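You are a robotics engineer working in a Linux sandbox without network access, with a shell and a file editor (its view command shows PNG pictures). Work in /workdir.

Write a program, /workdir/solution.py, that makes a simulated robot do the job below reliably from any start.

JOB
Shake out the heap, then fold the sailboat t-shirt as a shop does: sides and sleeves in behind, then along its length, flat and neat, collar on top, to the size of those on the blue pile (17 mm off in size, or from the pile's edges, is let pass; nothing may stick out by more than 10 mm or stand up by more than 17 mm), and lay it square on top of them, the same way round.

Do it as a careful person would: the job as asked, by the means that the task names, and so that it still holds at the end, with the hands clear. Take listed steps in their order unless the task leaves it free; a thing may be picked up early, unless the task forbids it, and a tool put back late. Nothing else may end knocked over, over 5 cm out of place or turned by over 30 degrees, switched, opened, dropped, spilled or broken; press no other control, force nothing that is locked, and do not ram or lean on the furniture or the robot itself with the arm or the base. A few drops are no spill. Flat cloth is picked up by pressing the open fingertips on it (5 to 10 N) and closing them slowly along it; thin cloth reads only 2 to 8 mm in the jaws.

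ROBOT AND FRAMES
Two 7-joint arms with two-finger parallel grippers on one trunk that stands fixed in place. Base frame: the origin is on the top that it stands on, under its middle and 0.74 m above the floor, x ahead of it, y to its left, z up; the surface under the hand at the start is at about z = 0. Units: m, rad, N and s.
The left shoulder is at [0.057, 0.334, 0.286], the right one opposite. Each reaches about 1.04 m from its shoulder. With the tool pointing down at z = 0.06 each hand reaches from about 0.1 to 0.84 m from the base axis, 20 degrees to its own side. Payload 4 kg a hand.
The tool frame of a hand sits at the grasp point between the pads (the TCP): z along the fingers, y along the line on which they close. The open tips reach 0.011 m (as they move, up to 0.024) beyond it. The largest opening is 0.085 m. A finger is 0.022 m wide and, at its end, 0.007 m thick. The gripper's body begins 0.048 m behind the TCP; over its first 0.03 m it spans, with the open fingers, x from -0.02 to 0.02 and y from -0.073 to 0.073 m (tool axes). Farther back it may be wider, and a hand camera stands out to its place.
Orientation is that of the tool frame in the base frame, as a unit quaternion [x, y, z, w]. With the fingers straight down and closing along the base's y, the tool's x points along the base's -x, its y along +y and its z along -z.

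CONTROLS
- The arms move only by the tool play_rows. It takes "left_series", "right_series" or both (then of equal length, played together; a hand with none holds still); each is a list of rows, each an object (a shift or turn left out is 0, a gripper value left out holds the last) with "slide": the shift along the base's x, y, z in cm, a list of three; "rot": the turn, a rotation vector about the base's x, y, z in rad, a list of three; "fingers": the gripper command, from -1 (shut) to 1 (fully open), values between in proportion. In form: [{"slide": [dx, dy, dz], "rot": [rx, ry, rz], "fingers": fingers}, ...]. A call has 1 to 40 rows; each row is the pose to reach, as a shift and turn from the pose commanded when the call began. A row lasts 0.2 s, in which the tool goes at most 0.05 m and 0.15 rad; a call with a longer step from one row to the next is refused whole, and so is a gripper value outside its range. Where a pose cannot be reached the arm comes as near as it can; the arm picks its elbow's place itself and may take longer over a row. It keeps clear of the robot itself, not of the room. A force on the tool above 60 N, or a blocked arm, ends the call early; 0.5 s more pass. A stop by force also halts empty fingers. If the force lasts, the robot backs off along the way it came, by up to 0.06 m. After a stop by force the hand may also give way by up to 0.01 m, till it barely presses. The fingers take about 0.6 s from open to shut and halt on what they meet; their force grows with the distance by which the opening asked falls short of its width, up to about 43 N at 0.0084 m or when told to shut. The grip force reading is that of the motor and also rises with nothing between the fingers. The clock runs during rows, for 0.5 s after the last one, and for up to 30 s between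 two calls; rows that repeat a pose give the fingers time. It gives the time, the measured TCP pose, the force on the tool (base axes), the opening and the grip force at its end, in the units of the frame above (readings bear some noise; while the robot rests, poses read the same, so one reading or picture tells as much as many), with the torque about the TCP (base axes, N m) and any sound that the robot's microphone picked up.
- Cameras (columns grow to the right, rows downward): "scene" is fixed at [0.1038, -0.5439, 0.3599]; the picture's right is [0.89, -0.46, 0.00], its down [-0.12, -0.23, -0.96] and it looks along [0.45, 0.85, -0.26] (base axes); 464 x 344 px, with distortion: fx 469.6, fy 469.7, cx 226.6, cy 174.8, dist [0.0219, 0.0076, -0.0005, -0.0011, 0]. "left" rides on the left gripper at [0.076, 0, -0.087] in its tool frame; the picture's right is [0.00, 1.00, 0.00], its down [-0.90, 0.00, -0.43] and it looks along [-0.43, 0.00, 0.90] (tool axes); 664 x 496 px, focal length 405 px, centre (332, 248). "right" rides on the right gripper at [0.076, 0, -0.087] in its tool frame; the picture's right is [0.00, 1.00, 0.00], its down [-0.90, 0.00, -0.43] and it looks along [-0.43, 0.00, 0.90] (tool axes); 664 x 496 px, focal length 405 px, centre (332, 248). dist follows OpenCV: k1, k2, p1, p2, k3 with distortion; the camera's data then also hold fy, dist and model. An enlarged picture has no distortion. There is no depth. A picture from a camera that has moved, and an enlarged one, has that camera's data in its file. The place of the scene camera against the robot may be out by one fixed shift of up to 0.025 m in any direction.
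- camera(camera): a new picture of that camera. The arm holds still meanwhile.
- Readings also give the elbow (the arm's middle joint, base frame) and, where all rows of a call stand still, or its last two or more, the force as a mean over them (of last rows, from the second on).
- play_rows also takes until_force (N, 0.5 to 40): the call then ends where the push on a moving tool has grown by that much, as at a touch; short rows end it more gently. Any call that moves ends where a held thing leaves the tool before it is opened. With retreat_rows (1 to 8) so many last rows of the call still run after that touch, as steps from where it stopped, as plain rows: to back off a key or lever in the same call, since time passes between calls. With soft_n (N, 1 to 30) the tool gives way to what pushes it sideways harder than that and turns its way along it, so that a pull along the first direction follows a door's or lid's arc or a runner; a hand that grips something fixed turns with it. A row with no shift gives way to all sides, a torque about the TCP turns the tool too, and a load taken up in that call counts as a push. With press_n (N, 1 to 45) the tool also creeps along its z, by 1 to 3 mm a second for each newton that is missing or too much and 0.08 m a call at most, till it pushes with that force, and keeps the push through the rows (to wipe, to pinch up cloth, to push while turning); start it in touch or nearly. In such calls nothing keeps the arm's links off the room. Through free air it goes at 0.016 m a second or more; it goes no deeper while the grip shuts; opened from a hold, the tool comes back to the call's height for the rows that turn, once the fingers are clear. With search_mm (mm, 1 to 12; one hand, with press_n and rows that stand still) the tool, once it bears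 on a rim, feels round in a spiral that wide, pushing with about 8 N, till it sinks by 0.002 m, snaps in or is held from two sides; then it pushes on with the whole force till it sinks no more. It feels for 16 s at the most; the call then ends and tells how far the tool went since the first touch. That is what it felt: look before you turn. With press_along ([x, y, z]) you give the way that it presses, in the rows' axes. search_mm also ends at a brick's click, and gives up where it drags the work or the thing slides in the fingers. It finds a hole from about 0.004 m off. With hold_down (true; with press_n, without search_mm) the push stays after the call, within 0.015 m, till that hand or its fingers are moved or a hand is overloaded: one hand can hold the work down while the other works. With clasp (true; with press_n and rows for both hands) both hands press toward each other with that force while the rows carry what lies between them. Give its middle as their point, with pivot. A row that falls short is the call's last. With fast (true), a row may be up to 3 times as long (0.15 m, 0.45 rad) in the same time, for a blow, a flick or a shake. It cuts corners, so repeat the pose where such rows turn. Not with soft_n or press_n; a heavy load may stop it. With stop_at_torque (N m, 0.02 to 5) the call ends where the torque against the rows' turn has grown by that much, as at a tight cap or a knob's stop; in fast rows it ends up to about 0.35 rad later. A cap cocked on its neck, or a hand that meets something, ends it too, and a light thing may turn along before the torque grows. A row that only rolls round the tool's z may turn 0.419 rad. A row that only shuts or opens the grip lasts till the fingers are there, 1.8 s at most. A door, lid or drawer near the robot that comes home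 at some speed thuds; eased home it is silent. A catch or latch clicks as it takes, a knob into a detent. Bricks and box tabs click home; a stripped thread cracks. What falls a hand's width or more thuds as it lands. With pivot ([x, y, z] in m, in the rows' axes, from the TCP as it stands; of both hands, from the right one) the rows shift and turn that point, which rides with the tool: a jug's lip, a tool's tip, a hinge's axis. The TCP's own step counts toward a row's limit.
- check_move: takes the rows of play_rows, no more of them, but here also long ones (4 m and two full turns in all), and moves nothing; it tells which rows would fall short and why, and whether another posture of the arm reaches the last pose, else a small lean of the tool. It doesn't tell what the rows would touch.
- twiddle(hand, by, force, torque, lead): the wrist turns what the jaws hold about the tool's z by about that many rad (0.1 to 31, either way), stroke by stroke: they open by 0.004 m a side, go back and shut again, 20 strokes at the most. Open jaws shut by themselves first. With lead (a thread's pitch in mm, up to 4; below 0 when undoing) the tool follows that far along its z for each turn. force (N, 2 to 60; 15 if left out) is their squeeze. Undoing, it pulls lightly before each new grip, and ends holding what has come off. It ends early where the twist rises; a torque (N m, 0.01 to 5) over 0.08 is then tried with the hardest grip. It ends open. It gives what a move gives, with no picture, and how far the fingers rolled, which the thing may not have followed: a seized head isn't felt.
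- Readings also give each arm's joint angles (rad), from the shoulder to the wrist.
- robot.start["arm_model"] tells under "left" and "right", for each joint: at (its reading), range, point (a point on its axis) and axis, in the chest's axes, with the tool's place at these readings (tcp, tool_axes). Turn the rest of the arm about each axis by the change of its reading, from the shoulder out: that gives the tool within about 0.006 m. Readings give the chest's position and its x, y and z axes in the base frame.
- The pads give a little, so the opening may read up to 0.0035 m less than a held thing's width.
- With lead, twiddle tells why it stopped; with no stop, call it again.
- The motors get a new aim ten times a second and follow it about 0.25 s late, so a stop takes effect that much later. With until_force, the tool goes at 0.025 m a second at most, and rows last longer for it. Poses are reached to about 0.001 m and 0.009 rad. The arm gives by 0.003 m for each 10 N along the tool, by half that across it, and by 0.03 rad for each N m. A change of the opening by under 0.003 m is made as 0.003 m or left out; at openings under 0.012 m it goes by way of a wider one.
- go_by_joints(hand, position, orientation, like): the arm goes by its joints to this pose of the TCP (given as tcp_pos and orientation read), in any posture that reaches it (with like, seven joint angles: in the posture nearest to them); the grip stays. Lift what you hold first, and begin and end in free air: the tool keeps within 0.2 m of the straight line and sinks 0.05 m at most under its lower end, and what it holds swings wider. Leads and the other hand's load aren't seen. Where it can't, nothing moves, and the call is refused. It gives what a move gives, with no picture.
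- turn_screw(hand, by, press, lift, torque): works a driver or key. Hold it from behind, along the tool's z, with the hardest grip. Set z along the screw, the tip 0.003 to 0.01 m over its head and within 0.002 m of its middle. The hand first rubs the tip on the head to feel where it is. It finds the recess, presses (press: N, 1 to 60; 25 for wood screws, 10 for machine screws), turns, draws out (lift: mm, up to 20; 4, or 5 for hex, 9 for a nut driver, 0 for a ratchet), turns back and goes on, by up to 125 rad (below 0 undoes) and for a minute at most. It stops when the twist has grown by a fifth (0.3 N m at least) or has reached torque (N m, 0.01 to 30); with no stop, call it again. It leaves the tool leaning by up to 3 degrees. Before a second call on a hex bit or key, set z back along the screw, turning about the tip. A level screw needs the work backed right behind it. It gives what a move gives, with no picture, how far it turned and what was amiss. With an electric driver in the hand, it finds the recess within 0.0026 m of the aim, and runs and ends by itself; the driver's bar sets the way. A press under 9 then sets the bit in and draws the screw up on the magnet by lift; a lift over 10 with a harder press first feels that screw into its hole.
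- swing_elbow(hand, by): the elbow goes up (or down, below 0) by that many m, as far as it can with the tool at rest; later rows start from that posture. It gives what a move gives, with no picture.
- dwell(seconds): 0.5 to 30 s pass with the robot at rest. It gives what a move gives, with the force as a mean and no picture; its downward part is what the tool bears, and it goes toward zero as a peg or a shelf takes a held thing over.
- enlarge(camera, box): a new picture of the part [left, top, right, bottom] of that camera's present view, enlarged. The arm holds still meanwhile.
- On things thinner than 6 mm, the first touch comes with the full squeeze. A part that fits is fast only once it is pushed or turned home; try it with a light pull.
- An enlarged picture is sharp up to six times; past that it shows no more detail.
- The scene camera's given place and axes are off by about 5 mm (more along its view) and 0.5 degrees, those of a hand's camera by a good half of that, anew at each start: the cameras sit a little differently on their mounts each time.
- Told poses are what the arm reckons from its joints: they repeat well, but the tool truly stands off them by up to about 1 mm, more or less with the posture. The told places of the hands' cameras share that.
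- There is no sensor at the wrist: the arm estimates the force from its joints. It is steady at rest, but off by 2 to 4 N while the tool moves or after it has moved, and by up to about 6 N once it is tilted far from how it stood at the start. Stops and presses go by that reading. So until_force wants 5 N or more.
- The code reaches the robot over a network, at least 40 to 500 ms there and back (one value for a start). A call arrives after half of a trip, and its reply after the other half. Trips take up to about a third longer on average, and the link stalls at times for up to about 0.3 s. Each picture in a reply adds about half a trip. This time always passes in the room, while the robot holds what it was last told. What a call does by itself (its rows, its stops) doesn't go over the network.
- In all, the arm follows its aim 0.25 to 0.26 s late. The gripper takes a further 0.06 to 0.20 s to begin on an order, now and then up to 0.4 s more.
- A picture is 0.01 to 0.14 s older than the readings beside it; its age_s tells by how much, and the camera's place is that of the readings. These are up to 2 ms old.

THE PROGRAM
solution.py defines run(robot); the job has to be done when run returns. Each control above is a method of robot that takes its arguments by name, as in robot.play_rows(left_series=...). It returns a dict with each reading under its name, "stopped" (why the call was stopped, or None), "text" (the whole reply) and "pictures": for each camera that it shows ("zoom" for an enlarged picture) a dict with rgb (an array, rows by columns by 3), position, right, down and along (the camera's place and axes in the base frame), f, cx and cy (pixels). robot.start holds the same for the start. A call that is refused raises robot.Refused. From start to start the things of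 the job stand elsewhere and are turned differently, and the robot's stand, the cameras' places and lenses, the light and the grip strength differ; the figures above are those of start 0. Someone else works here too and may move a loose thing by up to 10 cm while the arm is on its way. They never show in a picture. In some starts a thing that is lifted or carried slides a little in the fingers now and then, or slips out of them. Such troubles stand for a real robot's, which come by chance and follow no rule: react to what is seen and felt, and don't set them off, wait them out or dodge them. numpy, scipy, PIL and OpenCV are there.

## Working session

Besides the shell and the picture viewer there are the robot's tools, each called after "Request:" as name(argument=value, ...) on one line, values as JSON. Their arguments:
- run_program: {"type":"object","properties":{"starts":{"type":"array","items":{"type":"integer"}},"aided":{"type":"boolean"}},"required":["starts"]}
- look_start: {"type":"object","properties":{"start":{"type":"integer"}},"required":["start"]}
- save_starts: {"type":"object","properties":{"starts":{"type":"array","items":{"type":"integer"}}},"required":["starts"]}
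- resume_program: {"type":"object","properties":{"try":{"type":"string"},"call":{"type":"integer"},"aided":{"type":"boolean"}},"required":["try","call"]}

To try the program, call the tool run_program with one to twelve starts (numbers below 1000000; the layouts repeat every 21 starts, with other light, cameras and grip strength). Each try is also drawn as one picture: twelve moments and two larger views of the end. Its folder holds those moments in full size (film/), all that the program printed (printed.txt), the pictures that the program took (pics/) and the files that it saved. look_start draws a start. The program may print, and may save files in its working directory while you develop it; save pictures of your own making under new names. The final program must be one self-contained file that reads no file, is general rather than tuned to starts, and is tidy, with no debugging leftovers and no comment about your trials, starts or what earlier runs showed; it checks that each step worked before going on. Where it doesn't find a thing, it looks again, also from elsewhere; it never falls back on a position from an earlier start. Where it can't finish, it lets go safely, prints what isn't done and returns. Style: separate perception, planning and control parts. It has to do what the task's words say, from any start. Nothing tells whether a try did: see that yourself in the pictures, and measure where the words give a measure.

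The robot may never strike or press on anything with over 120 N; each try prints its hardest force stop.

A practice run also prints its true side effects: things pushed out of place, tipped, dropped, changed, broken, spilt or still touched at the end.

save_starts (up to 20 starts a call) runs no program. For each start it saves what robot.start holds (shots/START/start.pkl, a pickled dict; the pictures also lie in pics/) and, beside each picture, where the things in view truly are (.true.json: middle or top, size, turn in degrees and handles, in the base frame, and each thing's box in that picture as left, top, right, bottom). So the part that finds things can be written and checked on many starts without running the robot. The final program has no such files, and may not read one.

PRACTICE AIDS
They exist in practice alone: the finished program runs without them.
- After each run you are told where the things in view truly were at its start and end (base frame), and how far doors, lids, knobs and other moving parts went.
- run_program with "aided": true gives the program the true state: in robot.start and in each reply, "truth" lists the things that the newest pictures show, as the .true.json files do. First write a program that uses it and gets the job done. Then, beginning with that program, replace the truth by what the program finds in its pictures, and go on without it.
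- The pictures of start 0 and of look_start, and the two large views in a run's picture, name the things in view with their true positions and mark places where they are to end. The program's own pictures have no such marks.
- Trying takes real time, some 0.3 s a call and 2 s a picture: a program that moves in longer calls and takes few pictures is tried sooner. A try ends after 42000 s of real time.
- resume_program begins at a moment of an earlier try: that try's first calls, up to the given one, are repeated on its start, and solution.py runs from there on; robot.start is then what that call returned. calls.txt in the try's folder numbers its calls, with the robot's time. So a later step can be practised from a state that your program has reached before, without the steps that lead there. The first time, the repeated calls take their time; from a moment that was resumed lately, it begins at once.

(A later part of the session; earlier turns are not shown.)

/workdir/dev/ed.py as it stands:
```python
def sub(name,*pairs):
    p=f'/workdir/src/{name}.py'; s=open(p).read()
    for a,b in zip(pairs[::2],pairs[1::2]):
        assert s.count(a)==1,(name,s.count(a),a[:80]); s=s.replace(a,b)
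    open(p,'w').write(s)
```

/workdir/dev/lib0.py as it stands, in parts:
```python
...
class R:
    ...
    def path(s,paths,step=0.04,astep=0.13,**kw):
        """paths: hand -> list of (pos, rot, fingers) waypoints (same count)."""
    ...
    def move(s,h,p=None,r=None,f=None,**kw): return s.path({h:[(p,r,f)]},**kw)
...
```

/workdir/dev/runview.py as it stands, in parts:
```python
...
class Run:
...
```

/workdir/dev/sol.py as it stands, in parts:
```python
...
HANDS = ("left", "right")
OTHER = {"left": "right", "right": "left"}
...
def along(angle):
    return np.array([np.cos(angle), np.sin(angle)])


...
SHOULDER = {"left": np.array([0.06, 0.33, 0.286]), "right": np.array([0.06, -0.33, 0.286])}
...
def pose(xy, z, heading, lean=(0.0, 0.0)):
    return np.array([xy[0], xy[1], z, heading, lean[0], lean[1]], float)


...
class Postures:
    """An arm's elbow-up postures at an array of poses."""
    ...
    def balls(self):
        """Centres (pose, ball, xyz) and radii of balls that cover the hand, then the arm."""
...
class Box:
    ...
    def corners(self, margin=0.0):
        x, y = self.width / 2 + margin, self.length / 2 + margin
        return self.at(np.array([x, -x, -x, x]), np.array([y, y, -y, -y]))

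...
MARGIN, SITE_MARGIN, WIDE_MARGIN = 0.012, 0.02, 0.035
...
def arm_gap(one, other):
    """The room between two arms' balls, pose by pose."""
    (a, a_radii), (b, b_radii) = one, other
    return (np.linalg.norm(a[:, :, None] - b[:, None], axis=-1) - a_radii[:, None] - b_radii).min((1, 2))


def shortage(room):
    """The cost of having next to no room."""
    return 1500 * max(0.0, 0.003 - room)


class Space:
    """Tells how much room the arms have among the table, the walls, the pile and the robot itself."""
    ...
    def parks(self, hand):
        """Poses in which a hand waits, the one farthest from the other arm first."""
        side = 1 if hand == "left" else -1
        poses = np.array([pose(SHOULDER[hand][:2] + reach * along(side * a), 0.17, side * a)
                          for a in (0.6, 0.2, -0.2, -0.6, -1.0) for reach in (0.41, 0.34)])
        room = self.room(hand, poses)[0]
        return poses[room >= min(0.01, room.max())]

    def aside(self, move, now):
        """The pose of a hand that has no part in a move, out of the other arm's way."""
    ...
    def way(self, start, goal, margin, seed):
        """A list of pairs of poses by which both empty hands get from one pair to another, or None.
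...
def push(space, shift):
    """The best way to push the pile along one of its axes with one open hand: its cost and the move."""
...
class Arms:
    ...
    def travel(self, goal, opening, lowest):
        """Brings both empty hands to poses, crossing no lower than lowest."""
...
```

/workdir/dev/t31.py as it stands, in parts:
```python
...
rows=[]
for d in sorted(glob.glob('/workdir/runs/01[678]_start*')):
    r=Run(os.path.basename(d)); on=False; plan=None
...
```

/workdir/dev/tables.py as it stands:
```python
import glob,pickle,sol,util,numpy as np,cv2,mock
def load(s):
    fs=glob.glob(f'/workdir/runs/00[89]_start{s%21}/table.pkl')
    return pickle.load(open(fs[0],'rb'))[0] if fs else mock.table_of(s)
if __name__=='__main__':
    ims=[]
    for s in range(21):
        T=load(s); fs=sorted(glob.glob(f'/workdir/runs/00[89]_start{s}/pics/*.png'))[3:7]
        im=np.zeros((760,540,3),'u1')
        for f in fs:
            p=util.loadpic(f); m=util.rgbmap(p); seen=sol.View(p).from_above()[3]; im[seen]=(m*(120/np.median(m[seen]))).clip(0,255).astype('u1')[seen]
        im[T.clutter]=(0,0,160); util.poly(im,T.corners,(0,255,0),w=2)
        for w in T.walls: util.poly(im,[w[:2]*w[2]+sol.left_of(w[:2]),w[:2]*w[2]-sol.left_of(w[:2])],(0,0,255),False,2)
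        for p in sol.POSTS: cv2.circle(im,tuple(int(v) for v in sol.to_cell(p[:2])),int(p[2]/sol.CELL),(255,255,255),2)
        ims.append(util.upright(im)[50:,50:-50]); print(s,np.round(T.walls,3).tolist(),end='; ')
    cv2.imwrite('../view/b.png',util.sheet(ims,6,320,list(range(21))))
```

View /workdir/view/a.png

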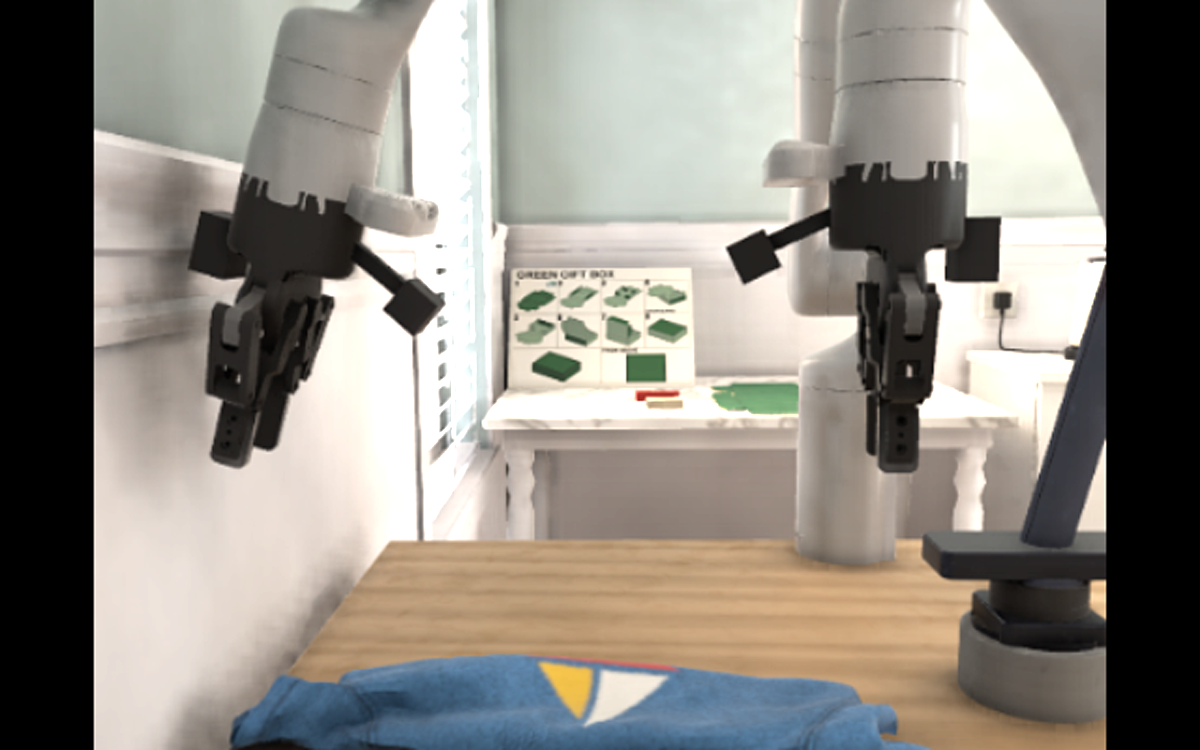

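```bash
cd /workdir/runs; for s in 018_start*; do echo "$s $(grep -h '^HOVER' $s/log.txt | python3 -c "
import sys,re
o=[]
for l in sys.stdin:
    v=[float(x) for x in re.findall(r'\d+\.?\d*',l)]; o.append('%.2f/%.2f'%(max(v[::2]),min(v[1::2])))
print(*o)")"; echo "     $(grep -h '^HELD' $s/log.txt | cut -c6- | tr '\n' '|')"; done; grep -n -A12 "^PUSH" 018_start299/log.txt | tail -32 | cut -c1-330
```

```text
018_start295 0.00/0.00
     
018_start296 0.01/0.00 0.00/0.00 0.10/0.00 0.09/0.00 0.01/0.00 0.01/0.00
     4.4/31 4.4/33|2.0/24 4.4/5|2.4/33 4.4/6|2.8/12 2.4/12|3.2/28 3.2/33|4.4/32 5.2/33|
018_start299 0.03/0.00 0.00/0.00 0.03/0.00 0.18/0.00 0.06/0.00 0.03/0.00
     4.7/20 6.5/11|3.7/20 3.1/20|6.8/10 2.8/6|3.1/19 2.5/20|1.5/20 1.9/20|3.1/20 2.8/12|
018_start300 0.00/0.00 0.00/0.00 0.00/0.00 0.00/0.00 0.05/0.00 0.09/0.00
     4.3/30 4.0/33|2.4/30 3.2/33|4.0/27 2.4/15|3.2/33 3.2/32|1.2/33 1.9/8|3.6/33 2.4/33|
018_start302 0.00/0.00 0.00/0.00 0.05/0.00 0.23/0.00 0.01/0.00 0.27/0.00 0.19/0.00
     4.4/25 4.0/40|2.4/12 3.2/40|3.2/41 3.6/41|2.7/20 1.6/41|2.7/19 2.7/30|4.4/25 0.0/30|0.0/33 2.4/17|
018_start304 0.15/0.00 0.00/0.00 0.05/0.00 0.00/0.06 0.00/0.00 0.00/0.00
     5.0/25 5.6/23|2.3/32 4.3/4|3.6/22 2.6/32|5.0/8 2.6/9|2.6/32 3.3/32|5.3/31 6.3/19|
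018_start308 0.00/0.00 0.00/0.00 0.06/0.00 0.07/0.00 0.05/0.00 0.06/0.00
     6.3/5 5.6/22|3.7/7 3.0/23|3.0/31 2.2/31|2.2/31 4.8/5|3.0/6 1.9/31|1.9/8 5.6/30|
018_start309 0.04/0.00 0.00/0.00 0.07/0.00 0.06/0.00 0.03/0.00 0.04/0.00
     6.3/4 4.0/21|4.4/2 2.7/21|2.3/6 2.3/14|3.2/21 2.7/21|3.6/21 4.0/5|6.7/14 3.2/21|
018_start310 0.07/0.00 0.00/0.00 0.03/0.00 0.00/0.00 0.07/0.00 0.02/0.00
     6.8/2 4.6/21|3.0/16 3.4/20|5.7/14 2.3/17|4.2/21 3.0/20|3.4/21 2.3/8|3.4/20 5.7/21|
018_start311 0.00/0.00 0.00/0.00 0.18/0.00 0.06/0.00 0.04/0.00 0.07/0.00
     3.6/34 5.3/32|2.4/37 3.6/6|2.7/37 3.2/37|2.4/37 2.4/37|2.7/23 2.0/37|3.6/36 4.1/37|
018_start313 0.00/0.00 0.00/0.00 0.00/0.00 0.18/0.00 0.05/0.00 0.07/0.00 0.13/0.00
     4.3/22 7.2/2|2.9/22 3.6/8|3.2/22 2.9/22|3.2/16 2.5/8|3.6/7 2.9/7|0.0/18 3.6/22|2.5/22 2.2/21|
018_start314 0.34/0.00 0.00/0.00 0.00/0.00 0.00/0.00 0.04/0.00 0.17/0.00 0.19/0.00 0.21/0.00
     4.7/26 7.0/2|2.7/25 3.1/8|3.1/3 2.3/26|4.3/24 2.7/26|2.0/26 2.3/18|0.8/26 0.0/20|2.7/10 0.0/20|0.0/21 0.0/21|
43-#39 check_move n=11 {} real=2 t=None
44-#40 play_rows n=11 {} real=11 t=88.9 l:[0.346, 0.023, 0.466] w=0.0853 g=0.1 F=[1.9, 0.8, -1.5] q=[1.1, 0.2, 0.4, 1.1, -0.0, 1.8, -1.3] e=[0.11, 0.24, 0.7] r:[0.393, -0.262, 0.195] w=0.0853 g=0.1 F=[-0.5, -1.9, -2.2] q=[0.2, 0.2, 0.1, 2.0, -0.0, 0.9, 0.0] e=[0.15, -0.31, 0.7]
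45-#41 dwell n=0 {'seconds': 0.5} real=4 t=90.0
46-#42 enlarge n=0 {'camera': 'left', 'box': [123, 6, 518, 301]} real=2 t=None
47-#43 check_move n=3 {} real=1 t=None
--
53:PUSH 46 [ 0.011 -0.099] [ 0.161 -0.099]
54-#47 check_move n=15 {} real=2 t=None
55-#48 play_rows n=15 {} real=14 t=99.3 l:[0.421, -0.11, 0.103] w=0.0853 g=0.0 F=[1.1, 0.4, -1.0] q=[0.8, 1.0, -0.2, 0.9, 0.1, 1.6, -0.1] e=[0.32, 0.07, 0.5] r:[0.244, -0.044, 0.194] w=0.0853 g=0.1 F=[-0.1, -2.9, -1.5] q=[0.7, 0.2, -0.3, 2.0, 0.1, 0.9, -0.1] e=[0.14, -0.27, 0.7]
56-#49 check_move n=22 {} real=1 t=None
57-#50 play_rows n=22 {} real=23 t=105.3 l:[0.316, 0.011, 0.104] w=0.0853 g=0.1 F=[1.1, -0.4, -1.0] q=[0.8, 0.7, -0.2, 1.6, 0.1, 1.1, -0.2] e=[0.26, 0.15, 0.61]
58-#51 check_move n=22 {} real=2 t=None
59-#52 play_rows n=22 {} real=16 t=110.9 l:[0.348, 0.138, 0.39] w=0.0853 g=0.1 F=[1.2, 0.6, -0.8] q=[-0.1, 0.4, -0.8, 1.3, -0.1, 1.8, 2.0] e=[0.22, 0.36, 0.67] r:[0.462, -0.249, 0.193] w=0.0853 g=0.0 F=[-1.5, -0.6, -1.5] q=[0.2, 0.4, -0.0, 1.8, -0.0, 1.0, 0.0] e=[0.21, -0.31, 0.68]
60-#53 swing_elbow n=0 {'hand': 'left', 'by': 0.033633774424822835} real=5 t=112.5 l:[0.348, 0.138, 0.39] w=0.0853 g=0.0 F=[1.0, 0.2, -1.5] q=[0.0, 0.4, -0.5, 1.3, -0.2, 1.8, 2.1] e=[0.21, 0.33, 0.68] !! left hand out of reach, approached as far as the arm can: row 1
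61-#54 dwell n=0 {'seconds': 0.5} real=3 t=113.7
62-#55 enlarge n=0 {'camera': 'left', 'box': [105, 11, 548, 341]} real=2 t=None
63-#56 check_move n=3 {} real=1 t=None
64-#57 play_rows n=3 {} real=4 t=115.5 l:[0.402, 0.041, 0.389] w=0.0853 g=0.1 F=[0.5, 1.5, -1.1] q=[0.3, 0.6, -0.4, 0.9, -0.1, 1.9, 1.9] e=[0.29, 0.27, 0.64] r:[0.462, -0.249, 0.195] w=0.0853 g=0.0 F=[0.1, -2.0, -2.2] q=[0.2, 0.4, -0.0, 1.8, -0.0, 1.0, 0.0] e=[0.21, -0.31, 0.68]
65-#58 swing_elbow n=0 {'hand': 'left', 'by': 0.027387695530374328} real=3 t=116.7 l:[0.402, 0.042, 0.39] w=0.0853 g=0.1 F=[1.2, 0.7, -1.0] q=[0.3, 0.6, -0.3, 0.9, -0.2, 1.9, 2.0] e=[0.27, 0.26, 0.64] !! left hand out of reach, approached as far as the arm can: row 1
--
335:PUSH 271 [ 0.151 -0.106] [ 0.011 -0.099]
336-#272 check_move n=14 {} real=2 t=None
337-#273 play_rows n=14 {} real=24 t=440.5 l:[0.341, 0.137, 0.193] w=0.0849 g=0.0 F=[0.5, 1.5, -2.0] q=[0.5, 0.2, -0.2, 2.0, 0.1, 0.9, -0.1] e=[0.15, 0.29, 0.7] r:[0.149, 0.211, 0.139] w=0.0853 g=0.0 F=[-1.7, -0.7, -1.5] q=[1.3, 0.7, -0.2, 1.4, 0.1, 1.1, -2.3] e=[0.14, -0.06, 0.6]
338-#274 check_move n=24 {} real=2 t=None !! right hand would fall short: row 16 (row 16: the arm would meet the other arm; short by 0.011 m and 0.0 rad; another posture of the arm reaches the last pose)
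339-#275 play_rows n=14 {} real=113 t=444.3 r:[0.238, 0.11, 0.019] w=0.0853 g=0.0 F=[-1.9, -0.9, -2.0] q=[1.1, 0.8, -0.2, 1.8, 0.2, 0.6, -2.2] e=[0.2, -0.07, 0.58]
340-#276 swing_elbow n=0 {'hand': 'right', 'by': 0.022349269250102482} real=12 t=445.2 r:[0.238, 0.11, 0.019] w=0.0853 g=0.0 F=[-2.0, -1.1, -2.1] q=[1.1, 0.8, -0.2, 1.8, 0.2, 0.6, -2.2] e=[0.2, -0.07, 0.58] !! right hand out of reach, approached as far as the arm can: row 1
341-#277 play_rows n=10 {} real=59 t=446.5 r:[0.254, 0.093, 0.02] w=0.0853 g=0.0 F=[-3.1, 0.1, -0.6] q=[1.0, 0.8, -0.1, 1.8, 0.2, 0.6, -2.2] e=[0.21, -0.08, 0.59] !! right hand out of reach, approached as far as the arm can: row 2 (row 2: the arm would meet the other arm; short by 0.011 m and 0.0 rad)
342-#278 play_rows n=2 {} real=67 t=452.3 l:[0.342, 0.137, 0.193] w=0.0409 g=0.1 F=[0.4, 1.2, -2.2] q=[0.5, 0.2, -0.2, 2.0, 0.1, 0.9, -0.1] e=[0.15, 0.29, 0.7] r:[0.253, 0.092, 0.023] w=0.0409 g=1.5 F=[-2.4, -2.6, 4.1] q=[1.0, 0.8, -0.2, 1.8, 0.2, 0.6, -2.2] e=[0.21, -0.08, 0.59]
343-#279 check_move n=5 {} real=1 t=None
344-#280 play_rows n=5 {} real=28 t=455.7 l:[0.341, 0.137, 0.204] w=0.0403 g=0.1 F=[0.3, 0.2, -1.3] q=[0.5, 0.2, -0.2, 2.0, 0.1, 0.9, -0.0] e=[0.14, 0.3, 0.7] r:[0.254, 0.092, 0.201] w=0.0400 g=0.1 F=[-0.3, -1.5, -3.1] q=[1.4, 0.5, 0.4, 1.6, -0.2, 1.1, -1.8] e=[0.1, -0.14, 0.66]
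345-Not done: a move fell short.
346-done 21:15:34
```

```bash
cd /workdir/runs; tail -32 018_start314/log.txt | cut -c1-520 | grep -v check_move.*None$ | head -24
```

```text
#259 play_rows n=9 {'press_n': 8.5, 'press_along': [0, 0, -1]} real=60 t=451.1 l:[0.276, -0.156, 0.028] w=0.0187 g=0.7 F=[-2.6, 5.7, 9.1] q=[1.1, 0.8, 0.0, 1.8, -0.6, 0.4, -0.3] e=[0.21, 0.08, 0.59] r:[0.386, -0.261, 0.027] w=0.0179 g=1.0 F=[5.8, -0.6, 8.8] q=[0.4, 0.7, 0.3, 2.0, -0.2, 0.8, -1.3] e=[0.32, -0.23, 0.6]
#260 play_rows n=2 {} real=93 t=452.3 l:[0.273, -0.166, 0.028] w=0.0000 g=20.9 F=[-0.9, 4.1, 6.0] q=[1.1, 0.8, 0.0, 1.8, -0.6, 0.4, -0.3] e=[0.2, 0.07, 0.59] r:[0.375, -0.263, 0.028] w=0.0000 g=20.2 F=[2.1, -1.9, 10.3] q=[0.4, 0.7, 0.3, 2.0, -0.2, 0.8, -1.3] e=[0.32, -0.23, 0.6]
JAWS 0.0/21 0.0/20
#262 play_rows n=4 {} real=71 t=454.2 l:[0.277, -0.144, 0.055] w=0.0456 g=0.1 F=[-1.8, 1.5, 0.7] q=[1.1, 0.7, 0.1, 1.8, -0.6, 0.4, -0.3] e=[0.2, 0.1, 0.61] r:[0.391, -0.26, 0.055] w=0.0456 g=0.0 F=[-1.6, -0.4, 0.5] q=[0.4, 0.7, 0.3, 1.9, -0.2, 0.9, -1.4] e=[0.31, -0.23, 0.61]
#264 play_rows n=2 {} real=21 t=455.7 l:[0.278, -0.145, 0.033] w=0.0456 g=0.1 F=[-1.7, 1.4, 1.3] q=[1.0, 0.7, 0.0, 1.9, -0.6, 0.4, -0.2] e=[0.21, 0.09, 0.6] r:[0.393, -0.259, 0.033] w=0.0456 g=0.0 F=[-0.8, -2.5, 0.6] q=[0.4, 0.7, 0.3, 1.9, -0.2, 0.8, -1.4] e=[0.32, -0.23, 0.6]
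#265 play_rows n=9 {'press_n': 11.5, 'press_along': [0, 0, -1]} real=113 t=458.3 l:[0.277, -0.155, 0.028] w=0.0187 g=1.8 F=[0.2, 6.6, 11.0] q=[1.1, 0.8, 0.0, 1.8, -0.6, 0.4, -0.3] e=[0.21, 0.08, 0.59] r:[0.388, -0.26, 0.027] w=0.0187 g=0.7 F=[8.4, 0.0, 17.8] q=[0.4, 0.7, 0.3, 2.0, -0.2, 0.8, -1.3] e=[0.32, -0.23, 0.6]
#266 play_rows n=2 {} real=34 t=459.6 l:[0.273, -0.167, 0.028] w=0.0000 g=20.7 F=[-2.8, 1.5, 9.4] q=[1.1, 0.8, 0.0, 1.8, -0.6, 0.4, -0.3] e=[0.21, 0.08, 0.59] r:[0.377, -0.262, 0.028] w=0.0000 g=21.1 F=[4.6, 0.3, 18.6] q=[0.4, 0.7, 0.3, 2.0, -0.2, 0.8, -1.3] e=[0.32, -0.23, 0.6]
JAWS 0.0/21 0.0/21
HELD 0.0/21 0.0/21
#267 play_rows n=5 {} real=42 t=461.5 l:[0.268, -0.175, 0.083] w=0.0402 g=0.1 F=[-0.5, 0.3, -0.2] q=[1.1, 0.7, 0.1, 1.8, -0.5, 0.5, -0.4] e=[0.17, 0.09, 0.62] r:[0.363, -0.265, 0.078] w=0.0402 g=0.1 F=[0.6, -1.9, -1.3] q=[0.4, 0.6, 0.3, 2.0, -0.2, 0.9, -1.4] e=[0.28, -0.24, 0.64]
DID False 267 21:16:37
#269 play_rows n=10 {} real=7 t=464.9 l:[0.399, 0.099, 0.194] w=0.0850 g=0.1 F=[-2.4, 0.4, 0.4] q=[0.8, 0.4, 0.3, 1.8, -0.1, 1.0, 0.1] e=[0.17, 0.22, 0.68] r:[0.42, -0.205, 0.375] w=0.0846 g=0.0 F=[0.8, -1.3, -0.1] q=[0.6, 0.4, 0.3, 1.2, 0.0, 1.9, -1.3] e=[0.21, -0.24, 0.67]
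#270 dwell n=0 {'seconds': 0.5} real=2 t=466.2
#271 enlarge n=0 {'camera': 'right', 'box': [104, 13, 509, 316]} real=2 t=None
STATE see {'centre': [0.254, -0.281, 0.015], 'corners': [[0.263, -0.173, 0.007], [0.126, -0.28, 0.014], [0.234, -0.405, 0.009], [0.375, -0.272, 0.005]], 'top_z': 0.047, 'own_corners': [[0.19, -0.357, 0.011], [0.172, -0.328, 0.01], [0.23, -0.243, 0.014], [0.306, -0.329, 0.011]], 'lies_open': 0.23, 'neck': [0.164, -0.348, 0.004]}
SEEN 271 True 0.0332 True
#272 play_rows n=2 {} real=4 t=468.4 l:[0.398, 0.099, 0.194] w=0.0406 g=0.1 F=[-2.4, 0.4, 0.5] q=[0.8, 0.4, 0.3, 1.8, -0.1, 1.0, 0.1] e=[0.17, 0.22, 0.68] r:[0.42, -0.206, 0.374] w=0.0406 g=0.0 F=[1.0, -1.7, -0.5] q=[0.6, 0.4, 0.3, 1.2, 0.0, 1.9, -1.3] e=[0.21, -0.24, 0.67]
#274 play_rows n=1 {} real=2 t=469.9 l:[0.399, 0.098, 0.204] w=0.0406 g=0.0 F=[-0.7, 0.1, -2.1] q=[0.8, 0.4, 0.3, 1.8, -0.1, 1.0, 0.1] e=[0.16, 0.23, 0.68] r:[0.42, -0.206, 0.374] w=0.0406 g=0.0 F=[1.0, -1.7, -0.4] q=[0.6, 0.4, 0.3, 1.2, 0.0, 1.9, -1.3] e=[0.21, -0.24, 0.67]
PUSH 274 [ 0.196 -0.054] [ 0.005 -0.052]
#276 play_rows n=14 {} real=9 t=474.4 l:[0.399, 0.098, 0.204] w=0.0850 g=0.1 F=[-2.4, -0.8, 2.4] q=[0.7, 0.3, 0.2, 1.8, -0.1, 1.0, 0.1] e=[0.17, 0.24, 0.68] r:[0.134, 0.205, 0.105] w=0.0850 g=0.0 F=[-1.9, -1.3, 0.4] q=[1.4, 0.7, -0.0, 1.4, 0.0, 1.0, -2.1] e=[0.11, -0.05, 0.6]
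#278 play_rows n=24 {} real=19 t=481.2 r:[0.284, 0.079, 0.069] w=0.0850 g=0.0 F=[-0.8, -1.5, -1.7] q=[1.0, 0.7, 0.0, 1.6, -0.1, 0.9, -1.5] e=[0.22, -0.1, 0.6] !! the right forearm leant on something, up to 23 N / stops so far: 1 / stopped in row 24 (right hand): the arm was blocked (hand on the other arm); the commanded pose is now the measured one
#279 play_rows n=2 {} real=4 t=482.8 l:[0.406, 0.093, 0.227] w=0.0402 g=0.4 F=[1.7, -0.6, 0.1] q=[0.7, 0.3, 0.2, 1.7, -0.2, 1.1, 0.2] e=[0.17, 0.25, 0.68] r:[0.282, 0.079, 0.068] w=0.0402 g=0.1 F=[-3.2, 0.3, -1.9] q=[1.0, 0.7, 0.0, 1.6, -0.1, 0.9, -1.5] e=[0.21, -0.09, 0.6] !! the right forearm leant on something, up to 21 N / stops so far: 1
#281 play_rows n=4 {} real=8 t=486.2 l:[0.408, 0.093, 0.233] w=0.0402 g=0.1 F=[3.4, 0.5, 13.2] q=[0.6, 0.3, 0.2, 1.7, -0.2, 1.1, 0.2] e=[0.18, 0.25, 0.68] r:[0.279, 0.077, 0.197] w=0.0402 g=0.0 F=[-4.4, -0.1, -15.9] q=[1.5, 0.6, 0.8, 1.5, -0.5, 1.4, -1.2] e=[0.09, -0.08, 0.62] !! stops so far: 1
Not done: a move ended early (stopped in row 24 (right hand): the arm was blocked (hand on the other arm); the commanded pose is now the measured one).
```

```bash
cd /workdir/dev; cat ed.py; cat t16.py; cat mock.py | head -120; cat t26.py; python - <<'E'
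from sol import *
import tables
np.set_printoptions(precision=2,suppress=True,linewidth=200)
for L in range(21):
    s=Space(); s.table=tables.load(L); print(L,[len(s.parks(h)) for h in HANDS],s.table.walls.tolist() and s.table.walls.round(2).tolist(),s.table.corners.min(0),s.table.corners.max(0))
E
```

```text
def sub(name,*pairs):
    p=f'/workdir/src/{name}.py'; s=open(p).read()
    for a,b in zip(pairs[::2],pairs[1::2]):
        assert s.count(a)==1,(name,s.count(a),a[:80]); s=s.replace(a,b)
    open(p,'w').write(s)
import sys,io,contextlib,traceback,mock,importlib,sol,tables,time,numpy as np
from sol import *
exp=importlib.import_module(sys.argv[1])
def clipx(P,lo,hi): return np.c_[P[:,0].clip(lo,hi),P[:,1]]
SH=mirrored(np.array([[0.161,0],[0.158,0.25],[0.2,0.25],[0.232,0.32],[0.19,0.365],[0.125,0.398],[0.052,0.437]]))
JOB=[None]; init=Job.__init__
def spy(s,r): JOB[0]=s; init(s,r)
Job.__init__=spy
keep=sol.shaken_area
def cso(step):
    o=keep(step); c=o.mean(0); JOB[0].area=Box(c,bearing(o[0]-o[3]),0,0); m.polys=[(JOB[0].area.at(*np.array([[0.155,-0.12],[0.16,0.02],[0.21,0.1],[0.05,0.16],[-0.05,0.16],[-0.21,0.1],[-0.16,0.02],[-0.155,-0.12]]).T),(65,110,150),0.004)]; return o
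sol.shaken_area=cso
pp=Job.push_pile
def push_pile(job,goal):
    old=job.space.pile.centre; pp(job,goal); d=job.space.pile.centre-old; m.pile=dict(m.pile,centre=[*(np.array(m.pile['centre'][:2])+d),0.031])
    if len(m.polys[0])>2 and m.polys[0][2]>0.05: m.polys=[(p[0]+d,*p[1:]) for p in m.polys]
Job.push_pile=push_pile
sol.relief=lambda views,places:np.full(len(places),0.039 if len(places)>0 else 0)
def hook():
    n=[0]
    def h(s,w0):
        if any(w0[h]<0.001 and s.w[h]>0.01 for h in HANDS):
            job=JOB[0]; i=min(n[0],5); n[0]+=1
            strip=clipx(SH,-0.092,0.092); pk=np.array([[0.092,-0.028],[0.092,0.2],[-0.092,0.2],[-0.092,-0.028]])
            put=lambda P:on_shirt(job.site,*P.T)
            P=[SH,put(SH),put(clipx(SH,-0.09,1)),put(strip),put(pk),job.space.pile.corners()][i]
            s.polys=[(P,(65,110,150),0.054 if i==5 else 0.004)]+([(job.space.pile.corners(-0.06) if i==5 else put(np.array([[.03,.05],[.03,.1],[-.03,.1],[-.03,.05]])),(200,60,60),0.055 if i==5 else 0.016)] if i>=4 else [])
    return h
s=int(sys.argv[2]); m=mock.Mock(s%21,tables.load(s%21),True); m.hook=hook()
c=np.array(m.shirt['own_corners'])[:,:2]; u=unit(c[2]-c[3]); mid=(c[2]+c[3])/2
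m.polys=[(np.array([c[2]+0.012*u,mid+0.09*left_of(u)-0.02*u,c[3]-0.022*u,mid-0.09*left_of(u)-0.02*u]),(65,110,150))]
buf=io.StringIO(); t=time.time()
try:
    with contextlib.redirect_stdout(buf): exp.run(m,s)
except Exception: print(traceback.format_exc()[-700:])
L=buf.getvalue().split('\n')
print(s,'t',round(m.t),'worst',round(m.worst,3),'cpu',round(time.time()-t,1),*[l[:90] for l in L if l.startswith(('ROOM','SITE','Not','The','Start'))],'db',*[l.split()[2] for l in L if l.startswith('PLAN')],'mock',buf.getvalue().count('MOCK'),flush=True)
open(f'/tmp/mock{s}.txt','w').write(buf.getvalue())
"""Kinematic stand-in for the robot: no cloth physics; renders a flat scene."""
import pickle, numpy as np, cv2, sol
from scipy.spatial.transform import Rotation as Rot
import util
class Refused(Exception): pass
class Mock:
    Refused=Refused
    def __init__(s,start,table,verbose=False):
        s.start=pickle.load(open(f'/workdir/shots/{start}/start.pkl','rb')); s.table=table; s.verbose=verbose
        s.shirt,s.pile=util.truth(start); s.t=0; s.log=[]
        s.p={h:np.array(s.start[h+'_tcp_pos']) for h in sol.HANDS}; s.R={h:Rot.from_quat(s.start[h+'_orientation']) for h in sol.HANDS}
        s.roll={h:s.start[h+'_joint angles'][6]*(-1 if h=='left' else 1) for h in sol.HANDS}; s.w={h:0.085 for h in sol.HANDS}
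        c=np.array(s.shirt['own_corners']); s.polys=[(np.array([c[2][:2]+(c[2]-c[3])[:2]*0.1,s.shirt['neck'][:2],c[3][:2]+(c[3]-c[2])[:2]*0.1,c[0][:2]]),(65,110,150))]
        s.start['truth']=[s.shirt,s.pile]; s.hook=None; s.worst=1
    def arm(s,h):
        P=sol.pose_of(s.p[h],s.R[h].as_matrix(),0); a=sol.Postures(h,P); P[3]+=2*np.pi*np.round((s.roll[h]-a.roll[0])/2/np.pi); a=sol.Postures(h,P); s.roll[h]=a.roll[0]; return a
    def reply(s,**k):
        o={'stopped':None,'text':'','t':round(s.t,1),'pictures':{},'truth':[s.shirt,s.pile]}
        for h in sol.HANDS:
            a=s.arm(h); o.update({h+'_tcp_pos':s.p[h].tolist(),h+'_orientation':s.R[h].as_quat().tolist(),h+'_joint angles':a.joints(),h+'_gripper_width':max(s.w[h],0.005),h+'_ft_force':[0,0,0],h+'_elbow':a.elbow[0].tolist(),h+'_gripper_force':10})
        o.update(k); return o
    def play_rows(s,left_series=None,right_series=None,fast=False,**k):
        ser={h:r for h,r in zip(sol.HANDS,(left_series,right_series)) if r}; n=len(next(iter(ser.values())))
        assert 1<=n<=40 and all(len(r)==n for r in ser.values()); assert not(fast and 'press_n' in k)
        import json; json.dumps(ser)
        p0,R0=dict(s.p),dict(s.R); m=3 if fast else 1; w0=dict(s.w)
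        for i in range(n):
            for h,rows in ser.items():
                p=p0[h]+np.array(rows[i].get('slide',[0,0,0]))/100; R=Rot.from_rotvec(rows[i].get('rot',[0,0,0]))*R0[h]
                if np.linalg.norm(p-s.p[h])>0.05*m or (R*s.R[h].inv()).magnitude()>0.15*m: raise AssertionError(f'row {i} too long {np.linalg.norm(p-s.p[h])} {(R*s.R[h].inv()).magnitude()}')
                s.p[h],s.R[h]=p,R
                if 'fingers' in rows[i]: s.w[h]=(rows[i]['fingers']+1)/2*0.085
            A={h:s.arm(h) for h in sol.HANDS}; g=min(sol.arm_gap(A['left'].balls(),A['right'].balls())[0],*[A[h].slack[0] for h in ser])
            s.worst=min(s.worst,g)
            if g<-0.01 and s.verbose: print('  MOCK tight',round(g,3),i,{h:(np.round(s.p[h],2),round(A[h].slack[0],3)) for h in A})
        s.t+=n*0.2+0.7
        if s.hook: s.hook(s,w0)
        return s.reply()
    def go_by_joints(s,hand,position,orientation,like):
        s.p[hand]=np.array(position); s.R[hand]=Rot.from_quat(orientation); s.roll[hand]=like[6]*(-1 if hand=='left' else 1); s.t+=10; return s.reply()
    def check_move(s,left_series=None,right_series=None):
        assert all(len(r)<=40 for r in(left_series,right_series) if r); s.t+=0.25; return {'text':'every row is in reach','stopped':None}
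    def swing_elbow(s,hand,by): s.t+=2; return s.reply()
    def dwell(s,seconds): s.t+=seconds; return s.reply()
    def render(s,h,f,cx,cy):
        A=s.R[h].as_matrix(); ax=sol.CAMERA_AXES@A.T; pos=s.p[h]+A@sol.CAMERA_PLACE
        im=np.zeros((496,664,3),'u1'); im[:]=(120,85,65)
        def fill(P,z,col):
            P=np.asarray(P); P=np.concatenate([np.linspace(a,b,30) for a,b in zip(P,np.roll(P,-1,0))]); d=(np.c_[P,np.full(len(P),z)]-pos)@ax.T; d=d[d[:,2]>0.03]
            if len(d)>2: cv2.fillPoly(im,[np.round((d[:,:2]/d[:,2:]*f+[cx,cy])*16).astype('i4')],col,cv2.LINE_AA,4)
        for w in s.table.walls:
            n=w[:2]; t=sol.left_of(n); o=n*w[2]; fill([o+t,o-t,o-t+n*0.5,o+t+n*0.5],0,(160,160,160))
        fill(s.table.corners,0,(165,135,103))
        b=sol.Box(s.pile['centre'][:2],np.radians(s.pile['yaw']+90),0.18,0.22)
        fill(b.at(np.array([-.088,.088,.09,.06,.05,0,-.05,-.06,-.09]),np.array([-.11,-.11,.088,.098,.11,.1,.11,.098,.088])),0.031,(110,145,160))
        for P,col,*z in s.polys: fill(P,z[0] if z else 0.004,col)
        return {'rgb':im,'position':pos,'right':ax[0],'down':ax[1],'along':ax[2],'f':f,'cx':cx,'cy':cy}
    def camera(s,camera): s.t+=0.3; return {'pictures':{camera:s.render(camera,404.7,332,248) if camera!='scene' else None},'truth':[s.shirt,s.pile]}
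    def enlarge(s,camera,box):
        assert box[0]>=0 and box[1]>=0 and box[2]<=664 and box[3]<=496,box
        k=664/(box[2]-box[0]); s.t+=0.3; return {'pictures':{'zoom':s.render(camera,404.7*k,(332-box[0])*k,(248-box[1])*k)},'truth':[s.shirt,s.pile]}
def table_of(s):
    import glob
    fs=sorted(glob.glob(f'/workdir/runs/006_start{s%21}/pics/*.png'))[3:7]
    vs=[sol.View(util.loadpic(f)) for f in fs]; wood=[vs[2].wood_colour(),vs[3].wood_colour()]
    return sol.Table([v.balance(wood[i%2]) for i,v in enumerate(vs)])
from t23 import *
import sol
np.set_printoptions(precision=2,suppress=True)
def report(sp,b):
    log=[]
    for steps in site_tasks(b,sp.pile):
        c,st,mv,_=ranked(sp.but(margin=SITE_MARGIN),steps)[0]; rows,_=in_steps(mv,0.04,0.2); P=np.stack([rows[h] for h in HANDS],1)
        (l,lb),(r,rb)=(sp.room(h,P[:,k]) for k,h in enumerate(HANDS))
        log.append('%.0f(d%.0f %d,%d,%d)'%(c,st.drawback,l.min()*1000,r.min()*1000,arm_gap(lb,rb).min()*1000))
    cb=clearance(sp,on_shirt(b,*dense(mirrored(BODY_OUTLINE)).T)).min(); cs=clearance(sp,on_shirt(b,*mirrored(SLEEVE_OUTLINE).T)).min()
    return ' '.join(map(str,[np.round(b.centre,2),round(np.degrees(b.angle)),'clear %d %d'%(cb*1000,cs*1000),*log]))
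def heap_of(s): return dense(np.array(util.truth(s)[0]['corners'])[:,:2],0.01)
if __name__=='__main__':
  keep=sol.choose_site
  for s in map(int,sys.argv[1:]):
    sp=space_of(s); t=time.time(); L=[]
    def spy(space,*a): o=keep(space,*a); L.append('%s:%s'%(np.round(sp.pile.local(space.pile.centre),2)+0.,round(o[0])) if o[1] else ''); return o
    sol.choose_site=spy; route,b=choose_workplace(sp,heap_of(s))
    print(s,len(L),*filter(None,L),'route',[np.round(sp.pile.local(sp.pile.centre+r),2)+0. for r in route],'cpu',round(time.time()-t)); print('    ',report(sp.but(pile=sp.pile.shifted(sum(route))),b),flush=True)
0 [8, 8] [[1.0, 0.03, 0.65]] [-0.06 -0.38] [0.66 0.49]
1 [6, 6] [[1.0, 0.03, 0.55]] [-0.06 -0.38] [0.55 0.43]
2 [8, 7] [[1.0, 0.0, 0.73]] [-0.06 -0.38] [0.73 0.43]
3 [8, 8] [[1.0, -0.0, 0.74]] [-0.06 -0.38] [0.74 0.43]
4 [8, 7] [[1.0, -0.0, 0.63]] [-0.06 -0.38] [0.63 0.43]
5 [4, 6] [[0.73, -0.68, 0.65]] [-0.06 -0.68] [0.74 0.48]
6 [6, 6] [[1.0, -0.01, 0.53]] [-0.06 -0.38] [0.53 0.43]
7 [8, 7] [[1.0, 0.02, 0.73]] [-0.06 -0.38] [0.74 0.46]
8 [8, 7] [[1.0, 0.01, 0.84]] [-0.06 -0.38] [0.84 0.43]
9 [8, 7] [[1.0, -0.0, 0.74]] [-0.06 -0.38] [0.74 0.43]
10 [6, 6] [[0.73, -0.69, 0.65]] [-0.06 -0.64] [0.81 0.71]
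11 [8, 7] [[1.0, -0.0, 0.63]] [-0.06 -0.38] [0.63 0.43]
12 [8, 8] [[1.0, 0.01, 0.84]] [-0.06 -0.38] [0.84 0.43]
13 [8, 7] [[1.0, -0.02, 0.64]] [-0.06 -0.38] [0.64 0.44]
14 [8, 7] [[1.0, -0.01, 0.64]] [-0.06 -0.38] [0.64 0.43]
15 [8, 7] [[1.0, -0.0, 0.84]] [-0.06 -0.38] [0.84 0.42]
16 [6, 6] [[0.74, -0.67, 0.65]] [-0.06 -0.64] [0.81 0.62]
17 [10, 8] [[0.01, -1.0, 0.55]] [-0.06 -0.54] [0.73 0.75]
18 [8, 7] [[1.0, 0.01, 0.73]] [-0.06 -0.38] [0.74 0.43]
19 [7, 6] [[0.7, 0.71, 0.68]] [-0.06 -0.62] [0.85 0.64]
20 [4, 6] [[0.7, -0.71, 0.64]] [-0.06 -0.68] [0.74 0.48]
```

```bash
cd /workdir; cp -r src src_v4; grep -l "left the tool" runs/*/log.txt | head; grep -h -o "stopped in row[^;]*" runs/01[5-8]*/log.txt | sed 's/row [0-9]*//' | sort | uniq -c; cd dev; cat > /tmp/e1.py <<'E'
from ed import sub
sub('a_base','''    [0, 0, -0.10, 0.045], [0.078, 0, -0.095, 0.035], [0, 0, -0.16, 0.05],
''','''    [0, 0, -0.10, 0.045], [0.078, 0, -0.095, 0.035], [-0.036, 0, -0.105, 0.027], [0, 0, -0.16, 0.05],
    [0.056, 0.025, -0.156, 0.026], [0.056, -0.025, -0.156, 0.026],
''')
sub('c_space','''        self.margin = MARGIN

    def but(self, **changes):
        """A copy with another pile or margin."""''','''        self.margin = MARGIN
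        self.side_lean = 0.6

    def but(self, **changes):
        """A copy with another pile, margin, or limit to how far a pinching hand leans sideways."""''',
'''np.linspace(-0.6, 0.6, kinds), along(path[0, 3]))''','''np.linspace(-1, 1, kinds), self.side_lean * along(path[0, 3]))''',
'''            found = [(cost + shortage(room), {hand: path}, {hand: 0})
''','''            found = [(cost + shortage(min(room, self.aside(hand, path)[1] - ARM_ROOM)), {hand: path}, {hand: 0})
''',
'''MARGIN, SITE_MARGIN, WIDE_MARGIN = 0.012, 0.02, 0.035
''','''MARGIN, SITE_MARGIN, EXTRA_MARGIN = 0.012, 0.02, 0.023
ARM_ROOM = 0.03  # between a working arm and a waiting one
''',
'''        poses = np.array([pose(SHOULDER[hand][:2] + reach * along(side * a), 0.17, side * a)
                          for a in (0.6, 0.2, -0.2, -0.6, -1.0) for reach in (0.41, 0.34)])
''','''        poses = np.array([pose(SHOULDER[hand][:2] + reach * along(side * a), z, side * a) for z in (0.17, 0.34)
                          for a in (0.6, 0.2, -0.2, -0.45, -0.7, -1.0) for reach in (0.41, 0.34, 0.54)])
''',
'''    def aside(self, move, now):
        """The pose of a hand that has no part in a move, out of the other arm's way."""
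        if len(move) == 2:
            return {}
        (busy, path), = move.items()
        hand = OTHER[busy]
        options = np.array([now[hand], *self.parks(hand)][int(now[hand][2] < 0.15):])
        gaps = [arm_gap(Postures(hand, option).balls(), Postures(busy, path).balls()).min() for option in options]
        return {hand: options[np.argmax(np.minimum(gaps, 0.08))]}
''','''    def aside(self, busy, path, *preferred):
        """Where the other hand waits while one follows a path, and the room that this leaves between the arms."""
        options = np.array([*preferred, *self.parks(OTHER[busy])])
        (waiting, radii), (working, _) = Postures(OTHER[busy], options).balls(), Postures(busy, path).balls()
        gaps = arm_gap((waiting, radii), (working.reshape(1, -1, 3), np.tile(radii, len(path))))
        best = np.argmax(np.minimum(gaps, 0.08))
        return options[best], gaps[best]
''')
sub('e_control','''        self.travel({**self.space.aside(move, self.pose), **{hand: path[0] for hand, path in move.items()}}, opening, lowest)
''','''        goal = {hand: path[0] for hand, path in move.items()}
        for idle in set(HANDS) - set(move):
            here = [self.pose[idle]] if self.pose[idle][2] > 0.15 else []
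            goal[idle] = self.space.aside(OTHER[idle], move[OTHER[idle]], *here)[0]
        self.travel(goal, opening, lowest)
''')
sub('d_plan','''def push(space, shift):
    """The best way to push the pile along one of its axes with one open hand: its cost and the move."""''','''def pushes(space, shift):
    """Ways to push the pile along one of its axes with one open hand, the best first: cost and move."""''',
'''    for hand, lean in itertools.product(HANDS, (0.3, 0.15, 0.0, 0.5)):
''','''    for hand, lean in itertools.product(HANDS, (0.3, 0.15, 0.0, 0.5)):
''',
'''        options.append((shortage(room.max()) + 200 * max(0.0, 0.025 - room.max()) + 8 * abs(lean - 0.3),
                        {hand: paths[room.argmax()]}))
    return min(options, key=lambda option: option[0])
''','''        path, room = paths[room.argmax()], room.max()
        if room > -0.02:
            room = min(room, space.aside(hand, path)[1] - ARM_ROOM)
        options.append((shortage(room) + 200 * max(0.0, 0.025 - room) + 8 * abs(lean - 0.3), {hand: path}))
    return sorted(options, key=lambda option: option[0])
''',
'''4 * on_heap + push(space.but(pile=pile), shift)[0]
                + push(space.but(pile=moved), -shift)[0])''','''4 * on_heap
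                + pushes(space.but(pile=pile), shift)[0][0] + pushes(space.but(pile=moved), -shift)[0][0])''',
'''    for margin in (MARGIN, WIDE_MARGIN):
''','''    for margin in (space.margin, space.margin + EXTRA_MARGIN):
''')
E
python /tmp/e1.py 2>&1 || PYTHONPATH=. python /tmp/e1.py; cat t23.py | head -20
```

```text
runs/010_start134/log.txt
runs/010_start141/log.txt
runs/010_start99/log.txt
runs/015_start227/log.txt
runs/015_start228/log.txt
runs/016_start252/log.txt
runs/016_start266/log.txt
runs/018_start302/log.txt
      1 stopped in  (left hand): the arm was blocked (arm near the other arm)
      2 stopped in  (left hand): the arm was blocked (hand on the other arm)
      4 stopped in  (left hand): the force on the tool passed its limit at 60 N (the readings are from after the stop)
      2 stopped in  (left hand): the force on the tool passed its limit at 93 N (the readings are from after the stop) (hand on the other arm)
      2 stopped in  (left hand): the held thing left the tool
      2 stopped in  (right hand): the arm was blocked (hand on the other arm)
      2 stopped in  (right hand): the arm was blocked (upper arm on something outside)
      6 stopped in  (right hand): the held thing left the tool
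Traceback (most recent call last):
  File "/tmp/e1.py", line 1, in <module>
    from ed import sub
ModuleNotFoundError: No module named 'ed'
from sol import *
import sol,tables,util,sys,time
from stereo import truepile
def space_of(s):
    sp=Space(); sp.table=tables.load(s%21); sp.pile=truepile(s); return sp
def report(sp,b):
    log=[]; keep=sol.ranked
    def spy(*a):
        o=keep(*a); c,st,mv,_=o[0]; rows,_=in_steps(mv,0.04,0.2); P=np.stack([rows[h] for h in HANDS],1)
        (l,lb),(r,rb)=(sp.room(h,P[:,k]) for k,h in enumerate(HANDS))
        log.append('%.0f(d%.0f %d,%d,%d l%.1f)'%(c,st.drawback,l.min()*1000,r.min()*1000,arm_gap(lb,rb).min()*1000,np.linalg.norm(P[...,4:],axis=-1).max())); return o
    sol.ranked=spy; sp.margin=SITE_MARGIN; sol.folding_cost(sp,b,1e9); sp.margin=MARGIN; sol.ranked=keep
    cb=clearance(sp,on_shirt(b,*dense(mirrored(BODY_OUTLINE)).T)).min(); cs=clearance(sp,on_shirt(b,*mirrored(SLEEVE_OUTLINE).T)).min()
    return ' '.join(map(str,[np.round(b.centre,2),round(np.degrees(b.angle)),'clear %d %d'%(cb*1000,cs*1000),*log]))
if __name__=='__main__':
  for s in map(int,sys.argv[1:]):
    sp=space_of(s); t=time.time(); b=choose_site(sp)
    print(s,report(sp,b),'pile',round(np.degrees(sp.pile.angle)),'cpu',round(time.time()-t),flush=True)
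```

```bash
cd /workdir/dev; python - <<'E'
from runview import *
for d in sorted(glob.glob('/workdir/runs/01[678]_start*')):
    r=Run(os.path.basename(d)); stage='spread'; out=[]; ev=[e for e in r.ev if e[0] in('BODY','STRIP','PACKET','JAWS','DID')]
    for a,b in zip(ev,ev[1:]):
        if a[0] in('BODY','STRIP','PACKET'): stage=a[0]
        if a[0]==b[0]=='JAWS': out.append(stage[:2]+':'+re.sub(r'/\d+','',a[2][5:]+'>'+b[2][5:]))
    if out: print(r.name[:3],r.start,*out,sep=' | ')
E
```

```text
017 | 287 | PA:0.3 2.9>0.0 | PA:0.0 0.0>0.0 0.0 | PA:1.3 0.0>0.0
018 | 302 | PA:4.4 0.0>0.0
018 | 313 | PA:0.0 4.3>0.0
018 | 314 | PA:0.8 0.0>0.0 | PA:2.7 0.0>0.0 | PA:0.0 0.0>0.0 0.0
```

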